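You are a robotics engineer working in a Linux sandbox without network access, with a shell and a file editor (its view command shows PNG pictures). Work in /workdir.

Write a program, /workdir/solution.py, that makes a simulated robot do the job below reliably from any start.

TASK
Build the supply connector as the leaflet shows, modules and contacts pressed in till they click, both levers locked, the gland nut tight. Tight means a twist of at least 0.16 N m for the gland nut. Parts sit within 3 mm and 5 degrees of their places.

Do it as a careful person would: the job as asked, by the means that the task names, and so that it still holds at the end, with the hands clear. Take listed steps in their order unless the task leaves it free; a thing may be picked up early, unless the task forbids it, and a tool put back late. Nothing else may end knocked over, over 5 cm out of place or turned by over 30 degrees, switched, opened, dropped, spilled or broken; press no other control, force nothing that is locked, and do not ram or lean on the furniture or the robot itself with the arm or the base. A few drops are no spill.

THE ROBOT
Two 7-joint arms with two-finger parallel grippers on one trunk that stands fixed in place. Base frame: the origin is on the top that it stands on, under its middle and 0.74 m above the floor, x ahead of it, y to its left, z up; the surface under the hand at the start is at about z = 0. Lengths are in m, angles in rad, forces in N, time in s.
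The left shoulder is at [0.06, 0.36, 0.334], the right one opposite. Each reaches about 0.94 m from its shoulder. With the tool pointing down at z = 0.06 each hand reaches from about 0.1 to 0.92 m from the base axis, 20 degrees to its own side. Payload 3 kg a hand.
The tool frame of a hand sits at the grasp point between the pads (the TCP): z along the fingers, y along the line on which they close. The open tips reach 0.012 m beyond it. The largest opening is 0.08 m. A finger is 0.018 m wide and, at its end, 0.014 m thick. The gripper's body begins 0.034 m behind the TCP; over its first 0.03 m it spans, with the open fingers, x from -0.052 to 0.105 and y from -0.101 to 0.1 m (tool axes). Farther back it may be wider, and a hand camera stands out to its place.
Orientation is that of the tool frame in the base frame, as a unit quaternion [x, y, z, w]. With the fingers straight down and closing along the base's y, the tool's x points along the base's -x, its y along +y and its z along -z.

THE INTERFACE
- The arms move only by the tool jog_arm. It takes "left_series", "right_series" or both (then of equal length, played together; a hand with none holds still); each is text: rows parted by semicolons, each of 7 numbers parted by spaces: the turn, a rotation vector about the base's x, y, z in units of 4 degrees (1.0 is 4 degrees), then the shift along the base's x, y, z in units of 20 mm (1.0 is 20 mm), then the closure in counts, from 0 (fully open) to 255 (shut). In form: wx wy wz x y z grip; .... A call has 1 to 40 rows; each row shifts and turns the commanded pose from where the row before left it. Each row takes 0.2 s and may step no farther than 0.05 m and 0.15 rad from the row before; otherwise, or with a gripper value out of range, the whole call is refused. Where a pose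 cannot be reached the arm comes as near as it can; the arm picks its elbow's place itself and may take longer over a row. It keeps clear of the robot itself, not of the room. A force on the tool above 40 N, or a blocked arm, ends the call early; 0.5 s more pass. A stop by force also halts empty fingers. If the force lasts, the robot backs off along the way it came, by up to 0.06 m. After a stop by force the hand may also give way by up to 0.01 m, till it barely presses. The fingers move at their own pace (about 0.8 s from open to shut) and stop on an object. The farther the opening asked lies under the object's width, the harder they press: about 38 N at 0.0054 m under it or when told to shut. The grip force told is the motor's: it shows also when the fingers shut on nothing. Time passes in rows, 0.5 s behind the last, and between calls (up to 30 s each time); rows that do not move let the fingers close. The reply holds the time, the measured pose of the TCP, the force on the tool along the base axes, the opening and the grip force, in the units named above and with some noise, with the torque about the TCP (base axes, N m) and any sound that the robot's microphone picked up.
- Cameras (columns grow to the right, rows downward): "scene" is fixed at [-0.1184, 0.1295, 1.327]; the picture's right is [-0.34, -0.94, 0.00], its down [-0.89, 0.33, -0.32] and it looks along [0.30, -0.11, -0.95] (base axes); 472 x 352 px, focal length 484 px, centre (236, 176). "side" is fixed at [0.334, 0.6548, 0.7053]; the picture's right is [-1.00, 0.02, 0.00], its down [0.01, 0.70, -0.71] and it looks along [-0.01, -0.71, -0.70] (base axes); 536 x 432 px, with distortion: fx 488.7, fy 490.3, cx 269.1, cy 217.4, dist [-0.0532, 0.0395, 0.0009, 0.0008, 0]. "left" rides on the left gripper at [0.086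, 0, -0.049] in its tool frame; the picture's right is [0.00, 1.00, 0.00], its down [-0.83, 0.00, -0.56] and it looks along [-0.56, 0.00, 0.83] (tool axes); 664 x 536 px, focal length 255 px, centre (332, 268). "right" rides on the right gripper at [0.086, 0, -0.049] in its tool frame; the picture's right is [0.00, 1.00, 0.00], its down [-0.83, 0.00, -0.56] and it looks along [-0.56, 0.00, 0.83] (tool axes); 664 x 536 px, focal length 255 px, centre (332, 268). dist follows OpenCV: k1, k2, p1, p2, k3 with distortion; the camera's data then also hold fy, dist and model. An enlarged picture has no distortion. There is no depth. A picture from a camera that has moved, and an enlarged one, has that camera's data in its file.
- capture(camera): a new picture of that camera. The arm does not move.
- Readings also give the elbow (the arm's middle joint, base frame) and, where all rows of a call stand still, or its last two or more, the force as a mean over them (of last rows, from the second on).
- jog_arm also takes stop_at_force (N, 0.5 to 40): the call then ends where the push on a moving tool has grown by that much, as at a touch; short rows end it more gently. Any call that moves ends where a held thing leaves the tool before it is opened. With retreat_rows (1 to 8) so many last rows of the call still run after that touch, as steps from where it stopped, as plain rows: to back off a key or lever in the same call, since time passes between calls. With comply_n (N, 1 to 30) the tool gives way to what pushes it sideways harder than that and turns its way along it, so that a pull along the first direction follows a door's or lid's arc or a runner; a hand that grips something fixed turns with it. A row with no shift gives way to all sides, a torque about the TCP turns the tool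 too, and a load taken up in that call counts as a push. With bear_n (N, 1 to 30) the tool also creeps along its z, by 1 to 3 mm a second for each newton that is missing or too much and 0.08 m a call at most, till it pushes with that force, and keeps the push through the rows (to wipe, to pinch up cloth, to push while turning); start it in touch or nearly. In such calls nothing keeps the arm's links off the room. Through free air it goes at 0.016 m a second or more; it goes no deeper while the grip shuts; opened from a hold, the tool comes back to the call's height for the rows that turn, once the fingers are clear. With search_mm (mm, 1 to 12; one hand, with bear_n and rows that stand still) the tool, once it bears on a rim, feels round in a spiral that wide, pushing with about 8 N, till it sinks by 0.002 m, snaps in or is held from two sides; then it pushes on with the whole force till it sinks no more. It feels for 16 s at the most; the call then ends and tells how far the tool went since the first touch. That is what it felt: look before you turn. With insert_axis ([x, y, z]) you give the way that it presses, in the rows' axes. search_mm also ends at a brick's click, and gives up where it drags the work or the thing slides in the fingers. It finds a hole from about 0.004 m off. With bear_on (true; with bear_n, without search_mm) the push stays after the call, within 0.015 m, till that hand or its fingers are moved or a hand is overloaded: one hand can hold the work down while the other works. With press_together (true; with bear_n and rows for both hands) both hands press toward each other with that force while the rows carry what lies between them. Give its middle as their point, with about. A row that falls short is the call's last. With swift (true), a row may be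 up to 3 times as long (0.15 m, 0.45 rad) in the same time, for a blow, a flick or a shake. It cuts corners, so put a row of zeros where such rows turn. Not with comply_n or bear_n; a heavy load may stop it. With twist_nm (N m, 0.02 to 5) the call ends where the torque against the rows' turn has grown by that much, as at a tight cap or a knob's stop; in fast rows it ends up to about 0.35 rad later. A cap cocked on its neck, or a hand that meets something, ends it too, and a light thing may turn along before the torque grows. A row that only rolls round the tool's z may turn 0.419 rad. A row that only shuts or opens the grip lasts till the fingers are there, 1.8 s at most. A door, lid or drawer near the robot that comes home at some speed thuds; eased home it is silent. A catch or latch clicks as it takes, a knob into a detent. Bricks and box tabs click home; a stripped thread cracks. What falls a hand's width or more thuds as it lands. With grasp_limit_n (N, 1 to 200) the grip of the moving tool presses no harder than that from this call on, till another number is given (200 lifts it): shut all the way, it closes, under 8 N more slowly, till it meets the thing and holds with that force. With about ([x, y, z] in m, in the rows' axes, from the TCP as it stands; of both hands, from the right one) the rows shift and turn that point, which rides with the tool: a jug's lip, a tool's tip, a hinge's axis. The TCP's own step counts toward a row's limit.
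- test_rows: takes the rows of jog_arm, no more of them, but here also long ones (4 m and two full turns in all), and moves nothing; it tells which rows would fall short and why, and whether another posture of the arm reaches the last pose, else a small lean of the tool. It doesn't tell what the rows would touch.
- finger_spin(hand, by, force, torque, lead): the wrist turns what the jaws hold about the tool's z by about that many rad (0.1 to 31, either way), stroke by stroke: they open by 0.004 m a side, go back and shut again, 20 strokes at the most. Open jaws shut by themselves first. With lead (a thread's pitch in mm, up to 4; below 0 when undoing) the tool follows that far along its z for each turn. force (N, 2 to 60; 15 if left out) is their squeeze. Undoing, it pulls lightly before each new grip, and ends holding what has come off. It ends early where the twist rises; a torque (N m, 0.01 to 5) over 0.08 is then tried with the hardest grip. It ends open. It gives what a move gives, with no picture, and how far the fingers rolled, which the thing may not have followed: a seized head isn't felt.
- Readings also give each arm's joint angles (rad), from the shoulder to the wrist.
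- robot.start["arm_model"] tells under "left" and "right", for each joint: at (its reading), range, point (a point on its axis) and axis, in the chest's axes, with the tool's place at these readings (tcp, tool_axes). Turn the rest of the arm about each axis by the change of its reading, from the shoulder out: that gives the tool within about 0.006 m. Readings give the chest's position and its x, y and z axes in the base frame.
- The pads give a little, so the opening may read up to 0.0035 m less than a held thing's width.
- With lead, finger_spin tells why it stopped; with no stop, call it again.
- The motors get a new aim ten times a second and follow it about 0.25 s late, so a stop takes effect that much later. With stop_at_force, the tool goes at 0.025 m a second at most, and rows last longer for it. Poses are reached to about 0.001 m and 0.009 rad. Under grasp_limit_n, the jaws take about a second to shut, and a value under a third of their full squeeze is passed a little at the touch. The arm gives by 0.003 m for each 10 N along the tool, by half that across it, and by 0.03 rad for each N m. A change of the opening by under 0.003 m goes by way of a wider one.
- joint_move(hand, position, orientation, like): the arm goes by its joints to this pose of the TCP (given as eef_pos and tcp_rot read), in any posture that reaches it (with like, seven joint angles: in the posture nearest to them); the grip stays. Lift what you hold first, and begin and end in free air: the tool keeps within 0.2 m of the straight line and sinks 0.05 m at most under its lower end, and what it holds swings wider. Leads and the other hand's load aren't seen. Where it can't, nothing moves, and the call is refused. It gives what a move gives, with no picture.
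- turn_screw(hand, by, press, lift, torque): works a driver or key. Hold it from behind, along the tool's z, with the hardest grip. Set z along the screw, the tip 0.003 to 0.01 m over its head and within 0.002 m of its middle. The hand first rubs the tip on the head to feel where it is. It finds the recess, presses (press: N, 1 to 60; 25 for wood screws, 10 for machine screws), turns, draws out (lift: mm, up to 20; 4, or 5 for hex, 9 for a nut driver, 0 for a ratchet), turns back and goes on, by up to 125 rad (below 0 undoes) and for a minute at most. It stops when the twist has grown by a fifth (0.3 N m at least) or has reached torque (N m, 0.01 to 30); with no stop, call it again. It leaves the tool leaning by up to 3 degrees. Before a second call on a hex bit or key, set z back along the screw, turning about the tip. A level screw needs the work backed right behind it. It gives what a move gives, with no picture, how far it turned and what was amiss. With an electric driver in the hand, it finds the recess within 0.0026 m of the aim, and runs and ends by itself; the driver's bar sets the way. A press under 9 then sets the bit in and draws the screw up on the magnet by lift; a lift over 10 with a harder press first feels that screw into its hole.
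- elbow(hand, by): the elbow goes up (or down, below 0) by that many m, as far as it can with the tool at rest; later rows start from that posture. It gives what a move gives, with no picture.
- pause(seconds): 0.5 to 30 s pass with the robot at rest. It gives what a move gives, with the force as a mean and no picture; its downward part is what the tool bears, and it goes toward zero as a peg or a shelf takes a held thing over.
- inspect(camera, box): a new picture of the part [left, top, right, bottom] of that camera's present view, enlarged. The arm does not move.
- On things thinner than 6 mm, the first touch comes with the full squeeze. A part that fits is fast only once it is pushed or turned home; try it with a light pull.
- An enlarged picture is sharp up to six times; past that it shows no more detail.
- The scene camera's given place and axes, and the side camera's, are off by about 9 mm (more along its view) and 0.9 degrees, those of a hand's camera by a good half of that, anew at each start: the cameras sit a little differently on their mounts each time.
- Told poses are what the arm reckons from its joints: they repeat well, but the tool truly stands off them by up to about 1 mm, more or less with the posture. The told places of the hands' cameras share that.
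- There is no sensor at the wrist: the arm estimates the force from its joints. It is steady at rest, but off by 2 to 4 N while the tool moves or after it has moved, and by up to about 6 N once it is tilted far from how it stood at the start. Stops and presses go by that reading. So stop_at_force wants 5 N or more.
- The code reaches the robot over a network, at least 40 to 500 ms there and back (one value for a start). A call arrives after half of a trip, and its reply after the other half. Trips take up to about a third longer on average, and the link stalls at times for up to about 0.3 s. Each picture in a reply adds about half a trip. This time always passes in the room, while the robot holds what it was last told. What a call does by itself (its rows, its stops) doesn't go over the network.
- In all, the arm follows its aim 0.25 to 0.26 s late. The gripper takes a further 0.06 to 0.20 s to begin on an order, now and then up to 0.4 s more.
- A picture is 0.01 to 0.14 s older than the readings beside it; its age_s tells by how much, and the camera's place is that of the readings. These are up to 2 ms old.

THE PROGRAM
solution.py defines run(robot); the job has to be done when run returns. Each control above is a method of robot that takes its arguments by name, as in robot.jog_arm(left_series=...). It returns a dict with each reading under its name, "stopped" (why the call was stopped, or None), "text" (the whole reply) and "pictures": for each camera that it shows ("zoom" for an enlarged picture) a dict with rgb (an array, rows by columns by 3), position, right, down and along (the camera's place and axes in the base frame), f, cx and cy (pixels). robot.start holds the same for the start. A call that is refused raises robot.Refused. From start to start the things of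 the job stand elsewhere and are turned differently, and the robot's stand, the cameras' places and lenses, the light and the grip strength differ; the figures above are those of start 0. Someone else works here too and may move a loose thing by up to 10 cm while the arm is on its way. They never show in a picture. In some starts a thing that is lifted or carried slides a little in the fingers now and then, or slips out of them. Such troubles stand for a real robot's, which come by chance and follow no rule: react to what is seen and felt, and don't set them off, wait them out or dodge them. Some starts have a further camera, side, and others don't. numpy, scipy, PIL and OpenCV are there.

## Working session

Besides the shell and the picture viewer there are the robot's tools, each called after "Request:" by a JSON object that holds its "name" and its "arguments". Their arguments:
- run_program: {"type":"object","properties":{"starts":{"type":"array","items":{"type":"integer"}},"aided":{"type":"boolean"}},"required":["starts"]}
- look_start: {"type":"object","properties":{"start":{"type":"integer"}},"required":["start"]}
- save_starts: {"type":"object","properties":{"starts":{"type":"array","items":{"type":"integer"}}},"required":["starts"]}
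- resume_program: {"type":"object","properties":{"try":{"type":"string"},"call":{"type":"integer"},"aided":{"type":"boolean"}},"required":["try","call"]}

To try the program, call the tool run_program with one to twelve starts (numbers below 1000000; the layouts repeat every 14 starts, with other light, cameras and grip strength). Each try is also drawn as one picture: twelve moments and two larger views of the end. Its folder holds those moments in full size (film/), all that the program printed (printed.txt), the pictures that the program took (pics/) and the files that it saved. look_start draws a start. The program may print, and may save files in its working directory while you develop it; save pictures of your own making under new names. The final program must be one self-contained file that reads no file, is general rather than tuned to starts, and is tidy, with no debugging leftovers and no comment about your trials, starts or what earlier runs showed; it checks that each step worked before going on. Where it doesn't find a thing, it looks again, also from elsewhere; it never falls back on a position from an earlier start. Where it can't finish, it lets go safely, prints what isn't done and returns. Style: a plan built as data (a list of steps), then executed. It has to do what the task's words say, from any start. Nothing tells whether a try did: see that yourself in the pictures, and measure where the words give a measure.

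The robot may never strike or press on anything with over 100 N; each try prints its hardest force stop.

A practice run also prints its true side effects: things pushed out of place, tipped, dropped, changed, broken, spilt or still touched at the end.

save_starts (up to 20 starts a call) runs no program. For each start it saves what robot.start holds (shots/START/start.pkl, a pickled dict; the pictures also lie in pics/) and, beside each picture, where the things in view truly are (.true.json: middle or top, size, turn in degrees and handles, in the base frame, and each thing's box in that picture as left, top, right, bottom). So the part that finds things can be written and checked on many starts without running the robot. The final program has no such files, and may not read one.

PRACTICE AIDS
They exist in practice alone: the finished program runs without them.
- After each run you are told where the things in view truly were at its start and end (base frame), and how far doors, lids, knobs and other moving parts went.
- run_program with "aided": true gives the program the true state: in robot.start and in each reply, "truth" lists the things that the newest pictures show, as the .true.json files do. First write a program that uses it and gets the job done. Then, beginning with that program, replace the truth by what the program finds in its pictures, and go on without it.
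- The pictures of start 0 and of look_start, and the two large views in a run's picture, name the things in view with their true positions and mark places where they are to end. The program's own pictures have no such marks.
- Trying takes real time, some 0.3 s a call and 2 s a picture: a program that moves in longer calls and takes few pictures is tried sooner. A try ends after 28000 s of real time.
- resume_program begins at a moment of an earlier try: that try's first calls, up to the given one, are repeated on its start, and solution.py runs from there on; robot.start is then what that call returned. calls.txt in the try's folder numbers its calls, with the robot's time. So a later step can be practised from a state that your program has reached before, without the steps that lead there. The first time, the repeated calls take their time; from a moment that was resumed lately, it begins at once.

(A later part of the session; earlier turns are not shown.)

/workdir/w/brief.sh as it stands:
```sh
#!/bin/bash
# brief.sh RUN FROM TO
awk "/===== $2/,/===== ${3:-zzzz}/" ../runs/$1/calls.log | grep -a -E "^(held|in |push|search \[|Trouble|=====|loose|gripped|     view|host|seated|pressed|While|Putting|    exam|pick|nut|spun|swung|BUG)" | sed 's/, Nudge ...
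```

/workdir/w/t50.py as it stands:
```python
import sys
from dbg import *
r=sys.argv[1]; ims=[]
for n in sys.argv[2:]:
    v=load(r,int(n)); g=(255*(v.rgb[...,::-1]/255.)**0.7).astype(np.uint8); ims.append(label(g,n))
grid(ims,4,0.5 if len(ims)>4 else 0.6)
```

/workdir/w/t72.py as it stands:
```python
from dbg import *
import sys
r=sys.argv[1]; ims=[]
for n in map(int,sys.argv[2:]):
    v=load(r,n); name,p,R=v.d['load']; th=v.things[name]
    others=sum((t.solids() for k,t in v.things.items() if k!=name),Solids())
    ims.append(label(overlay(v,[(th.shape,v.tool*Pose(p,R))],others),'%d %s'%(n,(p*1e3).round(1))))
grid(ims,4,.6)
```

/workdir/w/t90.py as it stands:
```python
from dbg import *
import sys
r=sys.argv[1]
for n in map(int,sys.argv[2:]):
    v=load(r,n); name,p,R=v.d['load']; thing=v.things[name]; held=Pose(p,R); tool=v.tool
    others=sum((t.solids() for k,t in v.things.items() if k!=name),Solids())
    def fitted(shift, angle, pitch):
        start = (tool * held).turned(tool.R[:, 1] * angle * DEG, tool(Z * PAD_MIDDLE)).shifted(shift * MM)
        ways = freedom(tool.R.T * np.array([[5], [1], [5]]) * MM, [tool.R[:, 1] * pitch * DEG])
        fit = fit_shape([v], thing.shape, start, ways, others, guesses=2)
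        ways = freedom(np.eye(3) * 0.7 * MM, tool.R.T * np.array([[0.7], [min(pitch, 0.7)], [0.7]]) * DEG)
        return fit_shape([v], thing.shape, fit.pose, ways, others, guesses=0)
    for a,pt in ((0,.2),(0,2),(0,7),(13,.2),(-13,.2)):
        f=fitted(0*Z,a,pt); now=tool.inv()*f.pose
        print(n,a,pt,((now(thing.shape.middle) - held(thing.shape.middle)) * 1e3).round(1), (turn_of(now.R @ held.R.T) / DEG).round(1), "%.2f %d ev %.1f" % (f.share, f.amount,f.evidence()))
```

```bash
cd /workdir/w; ./brief.sh 062_start121 "the nut on the hood 4" "tightening" | uniq | head -40; ./brief.sh 062_start121 "the second contact in the black module 0" "the gasket" | uniq | tail -n +9 | head -30; sed -n 110,185p ../src/c_parts.py; python t50.py 062_start121 200 201 202 277
```

```text
===== the nut on the hood 4 step 19 cpu 324 rss 548
317     examined 4 level [ 417.44 -403.11   16.87] yaw -111.59 tilt 90.00 0.62 askew [ 417.34 -403.22   16.79] yaw -111.47 tilt 89.44 0.58 418
pick nut ('right', '[-3.03  0.   10.75] yaw 180.00 tilt 120.00', 55, (12.9)
318 loose nut [ 418.36 -403.     17.78] yaw -112.25 tilt 90.00 moved [0.9 0.1 0.9] 0.63 105
gripped 38.4 [ 0.1709 -1.3167 -0.0125]
319 held nut moved [-0.1  1.1  0.3] [-0.1  0.3  0.4] 0.72 114
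320 held nut moved [-0.2  0.   0.1] [-0.  -0.1 -0.1] 0.57 114
321 host hood [253.8  -30.6   42.58] yaw -0.12 tilt 0.00 moved [-0.6 -0.7  0.6] 0.78 179
322 held nut moved [ 0.  0. -0.] [-0.1 -0.2 -0.1] 0.56 101
323 host hood [253.83 -30.7   42.8 ] yaw -0.12 tilt 0.00 moved [-0.6 -0.8  0.8] 0.78 184
in [ 0.8  0.2 -0.6] [ 0.  -2.3  0.7] lift -0.0
324 host hood [253.28 -30.67  42.63] yaw 0.04 tilt 0.00 moved [-1.1 -0.7  0.6] 0.75 72
seated nut [253.94 -30.64 115.11] yaw -0.18 tilt 0.00 [0.7 0.  0.1] 0.64 91 clicks 0
===== tightening the nut 0 step 20 cpu 344 rss 548
pick second contact ('right', '[  0.   -10.68  30.25] yaw -90.00 tilt 130.00', 27, (10.0)
pick second contact ('right', '[  0.   -10.47  30.47] yaw -90.00 tilt 135.00', 27, (10.0)
102 held second contact moved [-0.  -0.  -0.2] [ 0.1  0.  -0.1] 0.37 43
106     examined 4 level [ 354.23 -467.22    5.65] yaw -37.76 tilt 90.00 0.34 askew [ 354.27 -467.21    5.71] yaw -83.29 tilt 90.21 0.35 212
Trouble with the second contact in the black module: the second contact is not where it was
===== the second contact in the black module 1 step 13 cpu 157 rss 548
114     examined 4 level [ 305.39 -473.5     5.55] yaw 96.86 tilt 90.00 0.54 askew [ 305.41 -473.51    5.49] yaw 96.87 tilt 89.85 0.53 220
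pick second contact ('right', '[ 0.   10.25 30.68] yaw 90.00 tilt 140.00', 27, (9.6)
115 loose second contact [ 305.37 -473.17    5.06] yaw 96.92 tilt 90.00 moved [-0.   0.3 -0.5] 0.50 54
gripped 9.6 [-0.4238  0.2701  0.8903]
116 held second contact moved [-2.6  0.1  0.8] [-0.6 -0.   0.5] 0.52 45
117 held second contact moved [-1.5 -0.   0.8] [-0.3 -0.1  0.2] 0.49 44
118 host black module [256.34 -20.47  42.98] yaw -0.99 tilt 0.00 moved [ 1.9 -0.8 -0. ] 0.60 73
119 held second contact moved [ 1.2  0.  -0.7] [-0.1  0.   0.1] 0.49 44
120 host black module [256.04 -20.56  43.11] yaw -0.85 tilt 0.00 moved [ 1.6 -0.9  0.1] 0.58 66
121 held second contact moved [ 2.3 -0.1 -1.9] [ 0.4 -0.1 -0.3] 0.54 42
122 host black module [255.86 -20.49  43.02] yaw -0.37 tilt 0.00 moved [ 1.4 -0.9  0. ] 0.48 65
123 held second contact moved [-0.3  0.1  0.2] [-0.3 -0.1  0.2] 0.53 42
124 host black module [255.84 -20.57  43.1 ] yaw -0.60 tilt 0.00 moved [ 1.4 -0.9  0.1] 0.55 64
in [-0.1  0.2  3.2] [ 0.7 -0.5 -3.6] lift -0.0
push 25 [-0.4  0.5 -0.3] [ 0.9 -0.6 -0.7] 1
===== the gasket on the housing 0 step 14 cpu 167 rss 548
    lower, upper = polygon(19.63, 0, 6, phase=30 * DEG), polygon(19.63, 14, 6, phase=30 * DEG)
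    solids = post(16.4, (0, 22)) + post(14.5, (0, 25)) + post(11, (0, 26))
    for sixth in range(3):
        solids += block(17, 9.8, (0, 14)).placed(Pose(R=rot(Z, sixth * 60 * DEG)))
    edges = np.r_[lower, upper, uprights(lower, upper), polygon(15.2, 24.5), polygon(6, 26, 16)]
    return Shape(solids, edges, ((16.6, 14, 21),), 6)


def hood_shape():
    solids = block(27.7, 81.2, (0, 62.6)) + block(25.2, 78.7, (0, 66)) + post(13.9, (66, 80))
    solids += block(35, (57, 63), (13, 19)) + block(35, (-63, -57), (13, 19))
    edges = np.r_[cuboid(27.7, 81.2, (0, 62.8)), outline(24.7, 78.2, 66), polygon(13.9, 80), polygon(11, 80)]
    return Shape(solids, edges, ((13.9, 67, 79),))


def rack_shape():
    solids, edges = block(20, 45, (0, 5)), [cuboid(20, 45, (0, 4.5))]
    for y in (-22, 22):
        solids += (walls((9, 9), (5.4, 5.4), (0, 17)) + block(9, 9, (0, 6))).placed(Pose(Y * y * MM))
        edges += [outline(9, (y - 9, y + 9), 17), outline(5.4, (y - 5.4, y + 5.4), 17)]
    return Shape(solids, np.concatenate(edges))


def leaflet_shape():
    sheet = Pose(R=rot(Y, 26.8 * DEG))
    lines = [[[0, -210, z], [0, 210, z]] for z in (0, 99, 188, 297)]
    lines += [[[0, y, 0], [0, y, 275]] for y in (-210, -100, 0, 100, 210)]
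    board = block((0, 10), 210, (5.1, 46)) + block((0, 90), 210, (46, 297))
    solids = board.placed(sheet) + block((125, 195), 210, (0, 250))
    return Shape(solids, sheet(np.array(lines) * MM), symmetry=1)


LEVERS = {"left lever": 0.0, "right lever": np.pi}
LEVER_TRAVEL = 48 * DEG
LEVER_WIDTH = 67 * MM
ROLLER = Pose([0, 58 * MM, 3 * MM], rot(Y, 90 * DEG))


def lever_shape():
    """A locking lever, in the axes of the roller that is its handle."""
    arms = Solids()
    for x in ((29, 33.5), (-33.5, -29)):
        arms += block(x, (-6, 60), 7) + block(x, (0, 38), 4.5).placed(Pose([0, 52 * MM, 4 * MM], rot(X, 134 * DEG)))
    return Shape(post(5.8, (-30, 30)) + arms.placed(ROLLER.inv()), np.r_[polygon(5.8, -29, 8), polygon(5.8, 29, 8)],
                 ((5.8, -28, 28),), 1)


def lever_pose(name, angle):
    """A lever in the housing's axes, raised from its open position by an angle."""
    return Pose(R=rot(Z, LEVERS[name])) * Pose([0, 60 * MM, 23 * MM], rot(X, angle)) * ROLLER


SHAPES = {
    "housing": housing_shape(),
    "lever": lever_shape(),
    "frame": frame_shape(),
    "module": module_shape(),
    **{name: module_shape(*holes) for name, holes in HOLES.items() if name != "black module"},
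    "black module": Shape(block(15, 9, (0, 36)), np.r_[cuboid(15, 9, (1, 36)), outline((2, 13), 5.5, 36),
                                                        outline((-13, -2), 5.5, 36)]),
    "contact": Shape(post(5.5, (16, 33.2)) + post(4.5, (16, 34)) + post(4, (1, 16)) + post(2.8, (0, 16)),
                     np.r_[polygon(3.65, 34, 12), polygon(5.5, 33, 16), polygon(5.5, 16, 16), polygon(4, 1.2, 12)],
                     ((5.5, 16, 33), (4, 1.2, 16)), 0),
    "gasket": Shape(walls((28.6, 82.1), (23.4, 76.9), (0, 6)),
                    np.r_[cuboid(28.6, 82.1, (0, 6)), outline(23.4, 76.9, 4.6), outline(23.4, 76.9, 1.4)]),
    "hood": hood_shape(),
    "plug": Shape(post(9.4, (0, 23.5)), np.r_[polygon(9.4, 1.2), polygon(9.4, 22.6), polygon(8, 24)],
                  ((9.4, 2, 22),), 0),
    "nut": nut_shape(),
    "rack": rack_shape(),
    "rest": Shape(block(40, (47, 57), (0, 10)) + block(40, (-57, -47), (0, 10)) + block(6, 47, (0, 4)),
                  np.r_[cuboid(40, (47, 57), (0, 9.5)), cuboid(40, (-57, -47), (0, 9.5)), outline(6, 47, 4)[1::2]]),
    "tray": Shape(block(75, 115, (0, 4)) + walls((75, 115), (71, 111), (0, 12)),
                  np.r_[cuboid(75, 115, (0, 12)), outline(71, 111, 12), outline(71, 111, 4)]),
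    "leaflet": leaflet_shape(),
}
```

View /workdir/w/v.png

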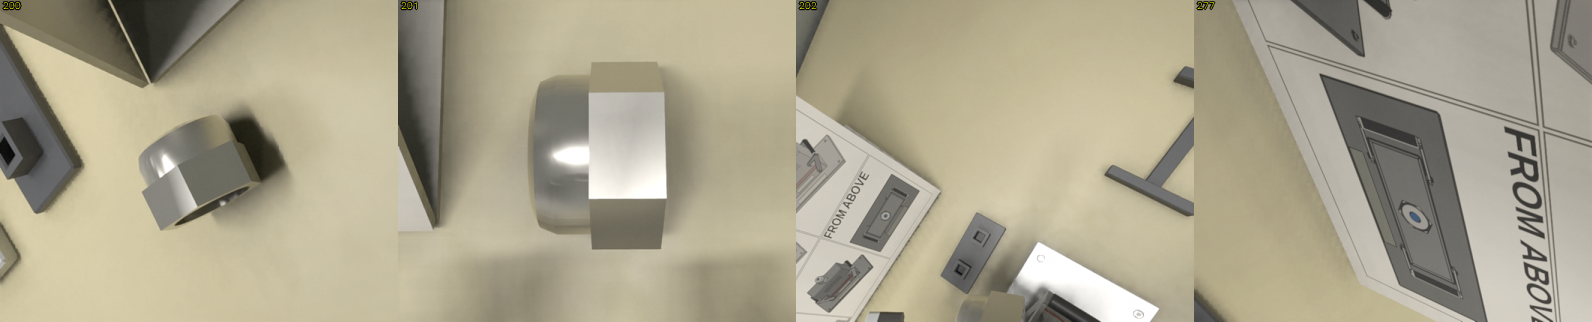

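```bash
cd /workdir; cat src/h_grasps.py
```

```text
# ------------------------------------------------------------------ grasps

HOVER = 0.055
LEANS = np.radians([0, 15, 30, 35, 40, 45, 50, 60, 75, 90, 105, 120, 130, 135, 140, 145, 150, 165, 180])
PLAYS = np.array([16, 10, 6, 4]) * MM      # by how much the fingers open wider than a part that they take
LETTING_GO = 4 * MM
MAKESHIFT = 25      # the least cost of a grasp that only serves to get a part out of a tight place or to turn it over


def spots(xs, ys, zs, cost=lambda x, y, z: 0):
    return [(x, y, z, cost(x, y, z)) for x, y, z in product(xs, ys, zs)]


def makeshift(xs, ys, zs):
    return spots(xs, ys, zs, lambda x, y, z: MAKESHIFT)


# For each kind: closing lines, each with the width and with places for the middle of the pads and their costs.
# All is in mm and in the part's axes.
GRIPS = {
    "frame": [(X, 38.6, spots([0], range(-56, 57, 14), (20, 22, 9), lambda x, y, z: abs(y) / 30 + abs(z - 20) / 5)
               + makeshift([0], range(-56, 57, 28), [-2])),
              (Y, 43.2, spots([0], [0], [19], lambda x, y, z: 3)), (Z, 18, makeshift([-15], (-50, 0, 50), [9]))],
    "module": [(X, 30, spots([0], (-5.5, 0, 5.5), (10, 20, 27, 32), lambda x, y, z: abs(y) / 5 + abs(z - 27) / 6)
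                + makeshift([0], (-11, 0, 11), (-2, 4, 38)) + makeshift([0], (-11, 11), [18])),
               (Y, 18, spots((-6, 0, 6), [0], (10, 20, 30), lambda x, y, z: 2 + abs(x) / 6)
                + makeshift((-14, 0, 14), [0], (0, 36)) + makeshift((-16, 16), [0], [18])),
               (Z, 36, spots([0], (-5.5, 5.5), [18]) + makeshift((-16, -8), [0], [18]) + makeshift([0], (-11, 11), [18]))],
    "contact": [(X, 11, spots([0], (0, -4, 4, -6, 6, -8, 8), (24, 28, 32), lambda x, y, z: y * y / 16 + abs(z - 28) / 6)),
                (X, 8, spots([0], (-7, 7, -9, 9), [5], lambda x, y, z: 9) + makeshift([0], [0], (0, 6))),
                (Z, 34, spots((-5.5, -8), [0], [17]))],
    "gasket": [(X, 57.2, spots([0], (-24, -20, -10, 10, 20, 24), (6.5, 8, 9.5, 10.5), lambda x, y, z: abs(y) / 15 + z - 6.5)),
               (Y, 5.2, spots((-10, 0, 10), (-79.5, 79.5), (7, 10.5), lambda x, y, z: abs(x) / 10 + z - 3)),
               (X, 5.2, spots((-26, 26), (-30, 0, 30), (7, 10.5), lambda x, y, z: abs(y) / 30 + z - 3)
                + makeshift((-26, 26), (-62, 62), (7, 10.5)))],
    "hood": [(X, 55.4, spots([0], range(-36, 37, 12), [52], lambda x, y, z: abs(y) / 10)
              + makeshift([0], (-70, 0, 70), (12, 40))),
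             *[(rot(Z, yaw * DEG) @ X, 27.8, spots([0], [0], (77, 80), lambda x, y, z: z / 3 - 23))
               for yaw in range(0, 180, 30)],
             (Z, 66, makeshift([-22], (-28, 28), [33]))],
    "plug": [(X, 18.8, spots([0], (-5, 0, 5), (12, 18, 23), lambda x, y, z: abs(y) / 2.5 + abs(z - 23) / 6)),
             (Z, 24, spots([-3], [0], [12]) + makeshift([-10], [0], [12]))],
    "nut": [(X, 34, spots([0], (-5, 0, 5), (8, 11.5, 14), lambda x, y, z: abs(y) / 2 + abs(z - 11.5) / 3)
             + makeshift([0], [0], (0, 18))),
            (Y, 39.3, spots([0], [0], [9], lambda x, y, z: 4)), (Z, 26, spots([0], [0], [13]) + makeshift([-11], [0], [13]))],
}


@dataclass
class Grasp:
    tool: Pose          # in the part's axes
    width: float
    cost: float = 0.0
    openings: tuple = (0, np.inf)       # between which the fingers get past the part


@dataclass
class Goals:
    """Poses that a part may be brought to, each with a surcharge.

    It comes down to them from the height of its approach; with none, it is above them already.
    """
    poses: list
    surcharges: np.ndarray
    approach: float


@dataclass(frozen=True)
class Nudge:
    """By how much the hand stands off a grasp where there is no room for it; the closing fingers bring the part along."""
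    skew: float = 0.0       # about the vertical
    offset: float = 0.0     # along the closing line
    leeway: float = 0.0     # how much of the safety margin round the hand's body is given up

    def apply(self, p, R):
        R = rot(Z, self.skew) @ R
        return p + R[..., 1] * self.offset, R

    def tool(self, pose):
        return Pose(*self.apply(pose.p, pose.R))


NUDGES = sorted((Nudge(skew * DEG, offset * MM, leeway * MM)
                 for skew, offset, leeway in product((0, 17, -17, 30, -30), (0, 12, -12, 26, -26), (0, 4))),
                key=lambda nudge: (nudge.leeway, abs(nudge.skew) + 30 * abs(nudge.offset)))


@dataclass
class Pick:
    """How a hand takes a part."""
    hand: str
    grasp: Grasp
    nudge: Nudge
    pose: Pose          # the part's, among those in which it looks the same
    opening: float
    postures: np.ndarray
    cost: float


def shows_both_ends(held):
    """Whether the hand's camera has both ends of a gasket in its picture."""
    ends = (CAMERA.inv() * held)(np.array([[0, 86, 6], [0, -86, 6]]) * MM)
    return (np.abs(ends[:, 1]) < ends[:, 2]).all()


@cache
def grasps(kind):
    """The grasps in which the hand's body keeps off the part, the cheapest first."""
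    def gap(tool, spheres):
        return (SHAPES[kind].solids.distance(tool(spheres[:, :3])) - spheres[:, 3]).min()

    found = []
    for line, width, places in GRIPS[kind]:
        by_the_ends = line is Z
        leans = np.unique([LEANS, -LEANS]) if SHAPES[kind].symmetry or not by_the_ends else [0]
        for (*spot, cost), lean, closing in product(places, leans, (line, -line)):
            along = rot(line, lean) @ (X if by_the_ends else -Z)
            tool = Pose(np.array(spot) * MM - along * PAD_MIDDLE, np.c_[np.cross(closing, along), closing, along])
            openings = [opening for opening in width * MM + PLAYS if all(
                gap(backed(tool, back), finger_spheres(opening)) > 0.7 * MM for back in (0, 8 * MM, 16 * MM))]
            if openings and gap(tool, HAND_SPHERES) > 2 * MM:
                widest = WIDEST if openings[0] == width * MM + PLAYS[0] else openings[0]
                cost += (6 if by_the_ends else 3 * abs(lean)) + 3 * (kind == "gasket" and not shows_both_ends(tool.inv()))
                found.append(Grasp(tool, width * MM, cost, (openings[-1], widest)))
    return sorted(found, key=lambda grasp: grasp.cost)


def twins(thing, pose):
    """The poses in which a thing looks the same; a round one has its x level in the first."""
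    if thing.shape.symmetry == 0:
        pose = pose * Pose(R=rot(Z, np.arctan2(-pose.R[2, 0], pose.R[2, 1] + 1e-9)))
    angles = np.linspace(0, 2 * np.pi, thing.shape.symmetry or 24, endpoint=False)
    poses = look_alikes(thing.shape, pose) if thing.kind in ("gasket", "plug") else [pose]
    return [pose * Pose(R=rot(Z, angle)) for pose in poses for angle in angles]


def backed(tool, distance=HOVER):
    return tool.shifted(-tool.R[:, 2] * distance)


def room_costs(space, options, poses, play, nudge=None, leeway=0.0):
    """What it costs for want of room to use each grasp (rows) on a part at each of some poses; inf if it can't be.

    The hand leaves straight up. To take a part (with a nudge, which may be none at all) it comes along its fingers.
    """
    part_p, part_R = np.array([pose.p for pose in poses]), np.array([pose.R for pose in poses])
    p = part_p + np.einsum("kij,nj->nki", part_R, [grasp.tool.p for grasp in options])
    p, R = (nudge or Nudge()).apply(p, part_R @ np.array([grasp.tool.R for grasp in options])[:, None])
    wider, leeway = (play + 2 * abs(nudge.offset), nudge.leeway) if nudge else (play, leeway)
    checks = [(0, 0, wider), (0, 0, -MM), (0.4 * HOVER, 0, LETTING_GO)]
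    checks += [(0, 0.4 * HOVER, wider), (0, HOVER, wider)] * bool(nudge)
    widths = np.array([[grasp.width] for grasp in options])
    possible = np.array([[not nudge or grasp.openings[0] <= grasp.width + wider <= grasp.openings[1]] for grasp in options])
    slack = np.where(possible & (R[..., 2, 2] < -0.4) & (np.abs(R[..., 2, 1]) < 0.5), ROOMY, -1)
    for width, (up, back, extra) in product(np.unique(widths), checks):
        rows = (widths == width) & (slack > 0)
        if rows.any():
            there = space.tool_slack(p[rows] + Z * up - R[rows][..., 2] * back, R[rows], width + extra, leeway)
            slack[rows] = np.minimum(slack[rows], there)
    return np.where(slack > 0, MM / (np.abs(slack) + MM) + 4 * np.abs(R[..., 2, 1]) + 1 + R[..., 2, 2], np.inf)


def handiest(cell, space, tools, costs, approach=None, start=None):
    """Cost and number of the best of some tool poses that an arm can come to, and its postures on the way there.

    It comes down from a height, or else along its fingers.
    """
    best = np.inf, None, None
    for k in np.argsort(costs)[:24]:
        if costs[k] < best[0] - 0.5:
            way = [tools[k].shifted(Z * (approach or HOVER))] + [backed(tools[k])] * (approach is None)
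            q, cost = cell.ranked(space.hand, *space.postures_along([tools[k], *way]), start)
            if len(q) and costs[k] + 0.5 * cost[0] < best[0]:
                best = costs[k] + 0.5 * cost[0], k, q
    return best


def plan_pick(cell, thing, goals, nudge=Nudge(), dearest=MAKESHIFT):
    """The handiest way to take a thing so that it can be brought to one of some goals; None if there is none."""
    starts, random = twins(thing, thing.pose), np.random.default_rng(cell.tries)
    if not goals.approach:
        starts = [min(starts, key=lambda pose: pose.gap(goals.poses[0])[1])]
    spaces = {hand: cell.space(hand, [thing], other_at_rest=True) for hand in HANDS}
    whims = dict(zip(HANDS, random.uniform(0, max(cell.tries - 1, 0), 2)))
    plays = PLAYS[:2] if nudge.skew else PLAYS
    best_cost, best, options = np.inf, None, [grasp for grasp in grasps(thing.kind) if grasp.cost < dearest]
    for first in range(0, len(options), 40):
        batch = [grasp for grasp in options[first:first + 40] if grasp.cost < best_cost - 1.5]
        if not batch:
            break
        taking = np.stack([room_costs(spaces["left"], batch, starts, play, nudge) + 0.7 * k
                           for k, play in enumerate(plays)], 2)
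        usable = np.flatnonzero(np.isfinite(taking).any((1, 2)))
        if not len(usable):
            continue
        batch, taking = [batch[n] for n in usable], taking[usable]
        leaving = room_costs(spaces["left"], batch, goals.poses, LETTING_GO) + goals.surcharges
        own = [grasp.cost + 2 * cell.failed_grasps.count(grasp.cost) for grasp in batch]
        own += random.uniform(0, max(cell.tries - 1, 0), len(batch))
        least = own + taking.min((1, 2)) + leaving.min(1)
        for n, hand in product(np.argsort(least)[:12], HANDS):
            if least[n] + whims[hand] < best_cost - 1.5:
                grasp, space = batch[n], spaces[hand]
                tools = [nudge.tool(pose * grasp.tool) for pose in starts]
                cost, k, q = handiest(cell, space, tools, taking[n].min(1), start=REST_POSTURE)
                if cost < np.inf:
                    tools = [pose * grasp.tool for pose in goals.poses]
                    cost += own[n] + whims[hand] + handiest(cell, space, tools, leaving[n], goals.approach, q[0])[0]
                if cost < best_cost:
                    opening = grasp.width + plays[taking[n, k].argmin()] + 2 * abs(nudge.offset)
                    best_cost, best = cost, Pick(hand, grasp, nudge, starts[k], opening, q, cost)
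    DEBUG("pick", thing.name, best and (best.hand, show(best.grasp.tool), round(best.opening * 1e3), round(best_cost, 1), nudge))
    return best


def plan_delivery(cell, hand, goals):
    """The number of the best goal for the part as it sits in the fingers, and the postures above it; or Nones."""
    thing, held = cell.loads[hand]
    space, grasp = cell.space(hand, [thing]), Grasp(held.inv(), max(cell.opening(hand), thing.width))
    safe, tight = (room_costs(space, [grasp], goals.poses, LETTING_GO, leeway=leeway)[0] for leeway in (0, 2.5 * MM))
    costs = np.minimum(safe, tight + 3) + goals.surcharges
    return handiest(cell, space, [pose * grasp.tool for pose in goals.poses], costs, goals.approach)[1:]


def ways_to_lie(thing):
    """The attitudes in which a part may be put down, each with a surcharge for how far it then is from its seat."""
    if thing.kind == "gasket":
        return [(np.eye(3), 0)]
    if thing.kind == "contact":
        return [(ON_FACE, 0), (np.eye(3), 5)]
    return [(np.eye(3), 0), (ON_FACE, 5), (ON_SIDE, 10), (UPSIDE_DOWN, 2 * MAKESHIFT)]


def free_spots(cell, thing):
    """Goals for putting a thing down on open bench."""
    solids = cell.solids([thing]) + FEET + STAND + COLUMNS
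    places = np.array(list(product(np.arange(0.2, 0.49, 0.02), cell.housing.p[1] + np.arange(-0.44, 0.45, 0.02), [0.004])))
    room = solids.distance(places, 0.2) - thing.shape.radius
    merit = np.minimum(room, 0.08) - 0.04 * np.linalg.norm(places - thing.middle, axis=1)
    poses, surcharges, drops = [], [], (0, 4, 8) if thing.kind == "gasket" else (0, 4)
    for _ in range(4):
        k = merit.argmax()
        for (attitude, surcharge), yaw in product(ways_to_lie(thing), np.arange(12) * 30 * DEG):
            for spin in (0, np.pi) if attitude[2, 2] < 0.9 else (0,):
                pose = resting(thing.shape, rot(Z, yaw) @ attitude @ rot(Z, spin)).shifted(places[k] * [1, 1, 0])
                if solids.distance(pose(thing.shape.skin), 0.02).min() > 8 * MM:
                    poses += [pose.shifted(Z * drop * MM) for drop in drops]
                    surcharges += [surcharge + 20 * (0.08 - merit[k]) + drop for drop in drops]
        merit = merit - 0.05 * (np.linalg.norm(places - places[k], axis=1) < 0.12)
    return Goals(poses or [thing.pose], np.array(surcharges or [0.0]), HOVER)
```

```bash
cd /workdir; cat src/g_survey.py
```

```text
# ------------------------------------------------------------------ survey

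@dataclass
class Sort:
    """What there is of one kind on the bench."""
    names: tuple
    reach: float = 0.0      # how far from its middle the thing that bears it may be
    tumbles: tuple = ()     # how it may lie, if it doesn't stand
    needed: bool = True


ON_FACE, ON_SIDE, UPSIDE_DOWN = rot(X, 90 * DEG), rot(Y, 90 * DEG), rot(Y, 180 * DEG)
SORTS = {
    "tray": Sort(("tray",), needed=False),
    "hood": Sort(("hood",), 0.04, (ON_SIDE,)),
    "frame": Sort(("frame",), 0.04, (ON_SIDE, UPSIDE_DOWN)),
    "gasket": Sort(("gasket",), 0.06),
    "rest": Sort(("rest",), 0.02, needed=False),
    "rack": Sort(("rack",), needed=False),
    "module": Sort(MODULES, 0.006, (ON_FACE, ON_SIDE)),
    "nut": Sort(("nut",), 0.006, (ON_SIDE, UPSIDE_DOWN)),
    "plug": Sort(("plug",), 0.004, (ON_FACE,)),
    "contact": Sort(("first contact", "second contact"), 0.004, (ON_FACE, UPSIDE_DOWN)),
}
SUPPORTS = ("housing", "tray", "rack", "rest")
REST_HEIGHT = 10 * MM
# Logarithms of red over green, blue over green and brightness, each less the bench's own.
TINTS = {"beige module": (0, 0.07, 0.05), "blue module": (-0.45, 0.57, -0.35), "black module": (-0.05, 0.23, -1.23),
         "green module": (-0.61, -0.17, -0.46), "orange module": (0.43, -0.51, -0.37), "white module": (-0.03, 0.17, 0.21)}
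SURE, WORTH_A_LOOK, PROVEN = 0.86, 0.58, 0.47


@dataclass
class Sighting:
    pose: Pose
    score: float
    views: list
    certain: bool = False   # it needs no closer look


def missing(cell):
    return [name for sort in SORTS.values() for name in sort.names if sort.needed and name not in cell.things]


def hands_for(point):
    return HANDS if point[1] > 0 else HANDS[::-1]


def take_station(cell, point, eyes):
    """Brings one of the cameras to one of some places; tells which, or None."""
    for hand in hands_for(point):
        try:
            cell.go_and_see(hand, point, eyes)
            return hand
        except Trouble:
            continue
    return None


def find_housing(cell):
    shape = SHAPES["housing"]
    for y, bearing in ((0.01, 45), (-0.1, -45), (0.15, 180), (-0.25, 180)):
        point = np.array([0.27, y, 0])
        hand = take_station(cell, point, eyes_round(point, 0.45, bearing + np.array([-45, 0, 45]), (10, 20)))
        if hand:
            fit = spot_fixture([cell.look(hand)], shape, (0.1, -0.45), (0.45, 0.45), (-0.012, 0, 0.012), 3 * MM)
            DEBUG("housing", show(fit.pose), fit.share)
            if fit.share > 0.45:
                cell.set_housing(Pose(fit.pose.p * [1, 1, 0], fit.pose.R))
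                return
    raise Trouble("the housing is not to be seen")


def housing_in(view, housing, others):
    """Where the housing seems to be in a close view from a camera that is not yet calibrated."""
    middle, ways = housing.pose.p[:2], freedom(np.eye(3) * 7 * MM, [Z * 2 * DEG])
    fits = [spot_fixture([view], housing.shape, middle - 0.04, middle + 0.04, height + np.array([-3, 0, 3]) * MM, 3 * MM)
            for height in np.array([-15, -6, 3, 12]) * MM]
    fits = [fit_shape([view], housing.shape, fit.pose, ways, others, 2 * MM, 2) for fit in fits]
    fits = [fit_shape([view], housing.shape, fit.pose, any_way(3 * MM, 1.5 * DEG), others) for fit in fits]
    return max(fits, key=lambda fit: fit.share).pose


def calibrate(cell, hand):
    """Finds how a camera sits on its hand from four looks at the housing."""
    housing, side = cell.things["housing"], 1 if hand == "right" else -1
    others, views, poses = cell.solids([housing]), [], []
    for yaw, y in ((-60, -0.06), (-50, 0.06), (50, 0.06), (60, -0.06)):
        yaw, point = side * (yaw + 7 * cell.tries), housing.pose([0, side * y, 0.03])
        cell.go_and_see(hand, point, eyes_round(point, 0.21, 180 + yaw + np.array([-20, 0, 20]), (20, 30)),
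                        (yaw + np.array([-20, 0, 20])) * DEG)
        views.append(cell.look(hand, housing.pose(cuboid(70, 145, (0, 50)))))
        poses.append(housing_in(views[-1], housing, others))
    mount, pose, error = fit_mount(views, poses, np.r_[outline(40, 100, 8)[:, 0], outline(23, 77, 48)[:, 0]])
    DEBUG("calib", hand, mount.p * 1e3, turn_of(mount.R) / DEG, show(pose), error * 1e3)
    if error > (0.6 + 0.2 * cell.tries) * MM:
        raise Trouble(f"the looks of the {hand} camera at the housing do not agree")
    cell.mounts[hand] = mount
    cell.set_housing(Pose(pose.p * [1, 1, 0], pose.R))


def scan(cell, stations, distance, slants, low, high, tile):
    """Enlarged pictures of the tiles of a patch, from stations that are each a point and a bearing from it."""
    counts = np.ceil(np.subtract(high, low) / tile - 0.1).astype(int)
    size = np.subtract(high, low) / counts
    grid = np.array(list(product(np.linspace(-0.02, 1.02, 7), repeat=2)))
    tiles = [np.concatenate([np.c_[low + (grid + index) * size, np.full(len(grid), z)] for z in (0, 0.04)])
             for index in np.ndindex(*counts)]
    views = []
    for point, bearing in stations:
        hand = take_station(cell, point, eyes_round(point, distance, bearing + np.array([-20, 0, 20]), slants))
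        if hand:
            lens = cell.lens(hand)
            for points in tiles:
                seen = in_sight(lens, points, Solids()) & (unit(lens.pose.p - points)[:, 2] > 0.6)
                if seen.mean() > 0.5:
                    views.append(cell.look(hand, points[seen]))
            if "leaflet" not in cell.things and np.cos(bearing * DEG) < 0:
                views.append(cell.look(hand))
    return views


def search_bench(cell, bearing):
    """Looks over the whole bench for things that stand or lie flat on open ground."""
    middle = cell.housing.p
    low, high = np.array([-0.035, middle[1] - 0.58]), np.array([middle[0] + 0.29, middle[1] + 0.58])
    stations = [(middle + Y * y, bearing + half_turn) for side in (-1, 1)
                for y, half_turn in ((0.14 * side, 180), (0.14 * side, 0), (0.42 * side, 0), (0.42 * side, 180))]
    views = scan(cell, stations, 0.42, (15, 23), low, high, 0.29)
    if not views:
        return
    if "leaflet" not in cell.things:
        fit = spot_fixture(views, SHAPES["leaflet"], (0.48, middle[1] - 0.4), (0.75, middle[1] + 0.4), (0,), 4 * MM)
        DEBUG("leaflet", show(fit.pose), fit.share)
        if fit.share > 0.3:
            cell.things["leaflet"] = Thing("leaflet", "leaflet", Pose(fit.pose.p * [1, 1, 0], fit.pose.R), True)
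    edge_map, forgotten = EdgeMap(views, low, high), []

    def glimpses(kind, count):
        if SORTS[kind].reach < 0.01:
            edge_map.forget(clutter(cell, forgotten))
        edge_map.layers.clear()
        return on_open_ground(cell, edge_map, views, kind, count)

    take_stock(cell, views, glimpses)


def search_round(cell, bearing, point):
    """Looks round a point for things in any attitude, also on top of others."""
    column = np.linspace(point * [1, 1, 0], point * [1, 1, 0] + Z * 0.14, 15)
    top = max([column[0], *column[cell.solids().distance(column) < 5 * MM]], key=lambda place: place[2])
    stations = [(top, bearing + quarter) for quarter in (180, 90, 0, -90)]
    views = scan(cell, stations, 0.3 - top[2] / 2, (18, 28), point[:2] - 0.15, point[:2] + 0.15, 0.3)

    def glimpses(kind, _):
        shape, solids = SHAPES[kind], cell.solids()
        box = np.r_[point[:2] - 0.17, 0], np.r_[point[:2] + 0.17, 0.13]
        for score, pose in likely_poses(views, kind, *box, cell.things.values(), 150000)[:8 * SORTS[kind].needed]:
            fit = weigh(views, shape, pose, any_way(2 * MM, 2 * MM / shape.radius), solids)
            yield Sighting(fit.pose, score + fit.share, views)

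    if len(views) > 1:
        take_stock(cell, views, glimpses)


def search(cell, near=None):
    """Looks for the parts whose places aren't known: round a point if there is one, all over, then patch by patch."""
    middle, bearing = cell.housing.p, 35 * cell.searches_in_vain
    patches = [middle + [x, y, 0] for x in (-0.13, 0.14) for y in (-0.42, -0.14, 0.14, 0.42)]
    patches.sort(key=lambda patch: np.linalg.norm(patch - (middle if near is None else near)))
    rounds = [(search_round, bearing, near)] * (near is not None) + [(search_bench, bearing)]
    rounds += [(search_round, bearing + 45, patch) for patch in (middle, *patches)]
    cell.searching = True
    for look, *manner in rounds:
        if missing(cell):
            look(cell, *manner)
    cell.searching = False
    cell.searches_in_vain = (cell.searches_in_vain + 1) * bool(missing(cell))


def take_stock(cell, views, glimpses):
    """Forgets the things that some views show to be gone, and finds missing ones among the glimpses of each kind."""
    for thing in list(cell.things.values()):
        if not thing.fitted and has_gone(cell, thing, views):
            del cell.things[thing.name]
    close_ups = []
    for kind, sort in SORTS.items():
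        lacking = sum(name not in cell.things for name in sort.names)
        if lacking and missing(cell):
            for name, sighting in christened(cell, kind, sift(cell, kind, glimpses(kind, lacking), lacking, close_ups)):
                cell.things[name] = Thing(name, kind, right_way_round(cell, name, kind, sighting))
                DEBUG("FOUND", name, show(cell.things[name].pose), "%.2f" % sighting.score)


def has_gone(cell, thing, views):
    others = cell.solids([thing])
    views = views_of(views, thing.shape, thing.pose, others)
    return len(views) > 2 and weigh(views, thing.shape, thing.pose, on_the_level(2 * MM, 2 * DEG), others).share < 0.3


def clutter(cell, done):
    """Solids round the things whose edges could be taken for a small part's, but for those already done."""
    solids = Solids()
    for thing in cell.things.values():
        if thing.name == "housing" and thing.name not in done:
            solids += (block(29, 82.6, (0, 47)) + block((-54, -33), 66, (0, 10))).placed(thing.pose)
        elif thing.name not in (*done, "tray", "rack"):
            solids += thing.solids()
    done[:] = cell.things
    return solids


def on_open_ground(cell, edge_map, views, kind, count):
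    """Sightings of a kind, upright if there are enough of those; those that are beyond doubt are marked so."""
    sort, shape, solids = SORTS[kind], SHAPES[kind], cell.solids()
    loose = [thing for thing in cell.things.values() if thing.kind not in SUPPORTS and not thing.fitted]
    floors = edge_map.floors(cell.solids(loose), sum((thing.solids() for thing in loose), FEET + STAND), sort.reach,
                             0.013 * sort.needed)
    if kind == "gasket" and 0 in floors:
        floors[REST_HEIGHT] = floors[0]
    ways = on_the_level(3 * MM, min(10 * DEG, 4 * MM / shape.radius))

    def sightings(attitude, number, handicap):
        for score, pose in edge_map.candidates(shape, attitude, floors, number):
            best = views_of(views, shape, pose, solids)
            fit = weigh(best, shape, pose, ways, solids)
            if solids.distance(fit.pose(shape.skin), 0.01).min() > -4 * MM:
                yield vetted(kind, Sighting(fit.pose, score + fit.share - handicap, best), solids)

    upright = list(sightings(np.eye(3), count + 2, 0))
    for sighting in upright:
        sighting.certain = sighting.score > SURE and cell.last_seen is None if sort.needed else sighting.score > 0.75
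    if sum(sighting.certain for sighting in upright) >= count:
        return upright
    return upright + [sighting for attitude in sort.tumbles for sighting in sightings(attitude, 4, 0.08)]


def vetted(kind, sighting, solids):
    """A sighting whose score heeds the gasket's colour."""
    if kind == "gasket":
        ring = np.array(list(product((-26, 26), range(-80, 81, 5), [3]))) * MM
        sighting.score += 0.1 if redness(sighting.views, sighting.pose(ring), solids) > 0.35 else -0.3
    return sighting


def sift(cell, kind, sightings, count, close_ups):
    """The best of some sightings, up to so many; those that aren't certain have to bear a closer look."""
    shape, found, most = SHAPES[kind], [], len(close_ups) + count + 3

    def apart(sighting):
        return all(shape.solids.placed(other.pose).distance(sighting.pose(shape.skin)).min() > MM for other in found)

    refuted = []
    for sighting in sorted(sightings, key=lambda sighting: -sighting.score):
        middle = sighting.pose(shape.middle)
        if len(found) == count or sighting.score < WORTH_A_LOOK or not apart(sighting):
            continue
        DEBUG("  cand", kind, show(sighting.pose), "%.2f" % sighting.score)
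        if sighting.certain:
            found.append(sighting)
        elif SORTS[kind].needed and all(np.linalg.norm(middle - point) > 0.01 for point in refuted):
            closer = [views for point, size, views in close_ups if np.linalg.norm(point - middle) + shape.radius < size]
            if not closer and len(close_ups) < most:
                closer = [close_views(cell, shape, sighting.pose)]
                close_ups.append((middle, shape.radius + 0.012, closer[0]))
            better = examine(closer[0] if closer else [], kind, sighting.pose, cell.things.values())
            if better.score > PROVEN and apart(better):
                found.append(better)
            else:
                refuted.append(middle)
    return found


def look_alikes(shape, pose):
    """A pose and those in which the same box holds the shape another way round."""
    centre = Pose(shape.middle * Z)
    axes = [X] if shape.symmetry != 1 else [X, Y, Z]
    return [pose] + [pose * centre * Pose(R=rot(axis, np.pi)) * centre.inv() for axis in axes]


def close_views(cell, shape, pose):
    """Close pictures of a thing from its four sides; if it lies, two of them show its ends."""
    point, views = pose(shape.middle), []
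    heading = pose.R[:, 2 if abs(pose.R[2, 2]) < 0.9 else 0]
    for bearing in np.arctan2(heading[1], heading[0]) / DEG + np.array([0, 90, 180, 270]):
        for spread, slants in (((-15, 0, 15), (42,)), ((-40, -20, 0, 20, 40), (20, 32))):
            hand = take_station(cell, point, eyes_round(point, 0.23 + shape.radius, np.add(bearing, spread), slants))
            if hand:
                views.append(cell.look(hand, point + CORNERS * (shape.radius + 0.012) * [1, 1, 0.5]))
                break
    return views


def levelled(shape, pose):
    """A pose turned about the shape's middle until the most upright of its axes is vertical."""
    axis = pose.R[:, np.abs(pose.R[2]).argmax()]
    axis = axis * np.sign(axis[2])
    return pose.turned(unit(np.cross(axis, Z)) * angle_between(axis, Z), pose(shape.middle))


def examine(views, kind, guess, things):
    """Finds in some close pictures how a part lies, in whatever attitude, that is about where it is guessed to be."""
    if not views:
        return Sighting(guess, 0.0, views)
    shape, solids = SHAPES[kind], sum((thing.solids() for thing in things), Solids())
    middle, reach, spin = guess(shape.middle), max(0.012, shape.radius / 4), min(10 * DEG, 3 * MM / shape.radius)

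    def best_of(starts, ways):
        return max((weigh(views, shape, start, ways, solids) for start in starts), key=Fit.evidence)

    likely = [pose for _, pose in likely_poses(views, kind, middle - reach, middle + reach, things, 30000)[:3]]
    askew = best_of([guess, *likely], any_way(3 * MM, spin))
    askew = best_of(look_alikes(shape, askew.pose), any_way(3 * MM, spin))
    level = best_of([levelled(shape, askew.pose)], freedom(np.eye(3) * 2 * MM, [Z * spin]))
    fit = askew if askew.share > level.share + 0.05 else level
    DEBUG("    examined", len(views), "level", show(level.pose), "%.2f" % level.share, "askew", show(askew.pose), "%.2f" % askew.share, int(fit.amount))
    return vetted(kind, Sighting(fit.pose, fit.share, views), solids)


def look_closely(cell, thing):
    """Finds from all sides how a part lies that may have moved a little."""
    others = [other for other in cell.things.values() if other is not thing]
    sighting = examine(close_views(cell, thing.shape, thing.pose), thing.kind, thing.pose, others)
    if sighting.score < 0.35:
        cell.lose(thing, "is not where it was")
    thing.pose = right_way_round(cell, thing.name, thing.kind, sighting)


def christened(cell, kind, sightings):
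    """Pairs of a name and a sighting; modules are told apart by colour and by their holes."""
    if kind != "module" or not sightings:
        return zip((name for name in SORTS[kind].names if name not in cell.things), sightings)
    names = [name for name in MODULES if name not in cell.things or not cell.things[name].fitted]
    solids, costs = cell.solids(), []
    for sighting in sightings:
        upward = sighting.pose.R[2]
        face = np.array(list(product(np.linspace(-0.9, 0.9, 7), repeat=3)))
        face[:, np.abs(upward).argmax()] = np.sign(upward[np.abs(upward).argmax()])
        top = sighting.pose((face * [15, 9, 18] + Z * 18) * MM)
        ring = polygon(70, 0, 60, sighting.pose.p[:2] / MM)[:, 0]
        ring = ring[(solids + FEET + STAND).distance(ring) > 6 * MM]
        red, green, blue = colour_at(sighting.views, top, solids) - colour_at(sighting.views, ring, solids)
        tint = np.array([red - green, blue - green, (red + green + blue) / 3])
        holes = [hole_likeness(sighting.views, pose, solids) for pose in look_alikes(SHAPES[kind], sighting.pose)]
        costs.append([np.linalg.norm((tint - TINTS[name]) * [1, 1, 0.4]) + 0.1 * (name in cell.things)
                      - 0.4 * max(likeness[name] for likeness in holes) for name in names])
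        DEBUG("  tint", tint.round(2), np.round(costs[-1], 2))
    return [(names[column], sightings[row]) for row, column in zip(*linear_sum_assignment(costs))]


def right_way_round(cell, name, kind, sighting):
    """The pose of a sighted thing once a module's holes and the frame's red key have been heeded."""
    if kind not in ("module", "frame"):
        return sighting.pose
    shape, solids = SHAPES[name], cell.solids([cell.things.get(name)])
    ways = on_the_level(9 * MM, 2 * DEG) if kind == "frame" else on_the_level(2 * MM, 3 * DEG)
    fits = [weigh(sighting.views, shape, pose, ways, solids) for pose in look_alikes(shape, sighting.pose)]
    if kind == "frame":
        key = np.array(list(product((-15, -10, -5), (67.5, 70), (0, 9, 18)))) * MM
        bonuses = [min(redness(sighting.views, fit.pose(key), shape.solids.placed(fit.pose)), 0.5) for fit in fits]
    else:
        bonuses = [0.5 * hole_likeness(sighting.views, fit.pose, solids)[name] for fit in fits]
    merits = [fit.evidence() / max(fits[0].amount, 1) + bonus + (0.05 + 0.2 * sighting.certain) * (fit.pose.R[2, 2] > 0.9)
              for fit, bonus in zip(fits, bonuses)]
    DEBUG("  round", name, np.round(merits, 2), np.round(bonuses, 2))
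    return fits[int(np.argmax(merits))].pose
```

```bash
cd /workdir/w; python t72.py 062_start118 119 120 122 124 130 132 134 141; python t90.py 062_start118 120 122
```

```text
120 0 0.2 [ 0.4  0.9 -0.9] [-0.2  0.2  0.1] 0.34 239 ev 10.6
120 0 2 [ 0.4  1.2 -0.9] [-0.2  0.2  0.1] 0.34 238 ev 10.2
120 0 7 [ 0.4  0.4 -0.9] [-0.3  0.2  0.1] 0.34 240 ev 9.2
120 13 0.2 [1.  0.9 6.7] [-0.  12.8 -0.1] 0.11 193 ev -37.0
120 -13 0.2 [-5.4  0.8  5.3] [ -0.  -13.3   0.1] 0.25 193 ev -8.7
122 0 0.2 [-0.8 -0.4 -2.2] [-0.1 -0.  -0. ] 0.25 229 ev -10.8
122 0 2 [ 4.9 -1.  -5.2] [-0.1  2.2  0.1] 0.23 260 ev -19.0
122 0 7 [ 0.5 -0.1 -0.6] [-0.5 -9.   0. ] 0.64 242 ev 83.0
122 13 0.2 [-2.4 -1.3  4.8] [-0.3 12.8  0.3] 0.14 163 ev -26.8
122 -13 0.2 [-0.6  0.  -1.5] [  0.1 -12.3   0. ] 0.36 245 ev 15.1
```

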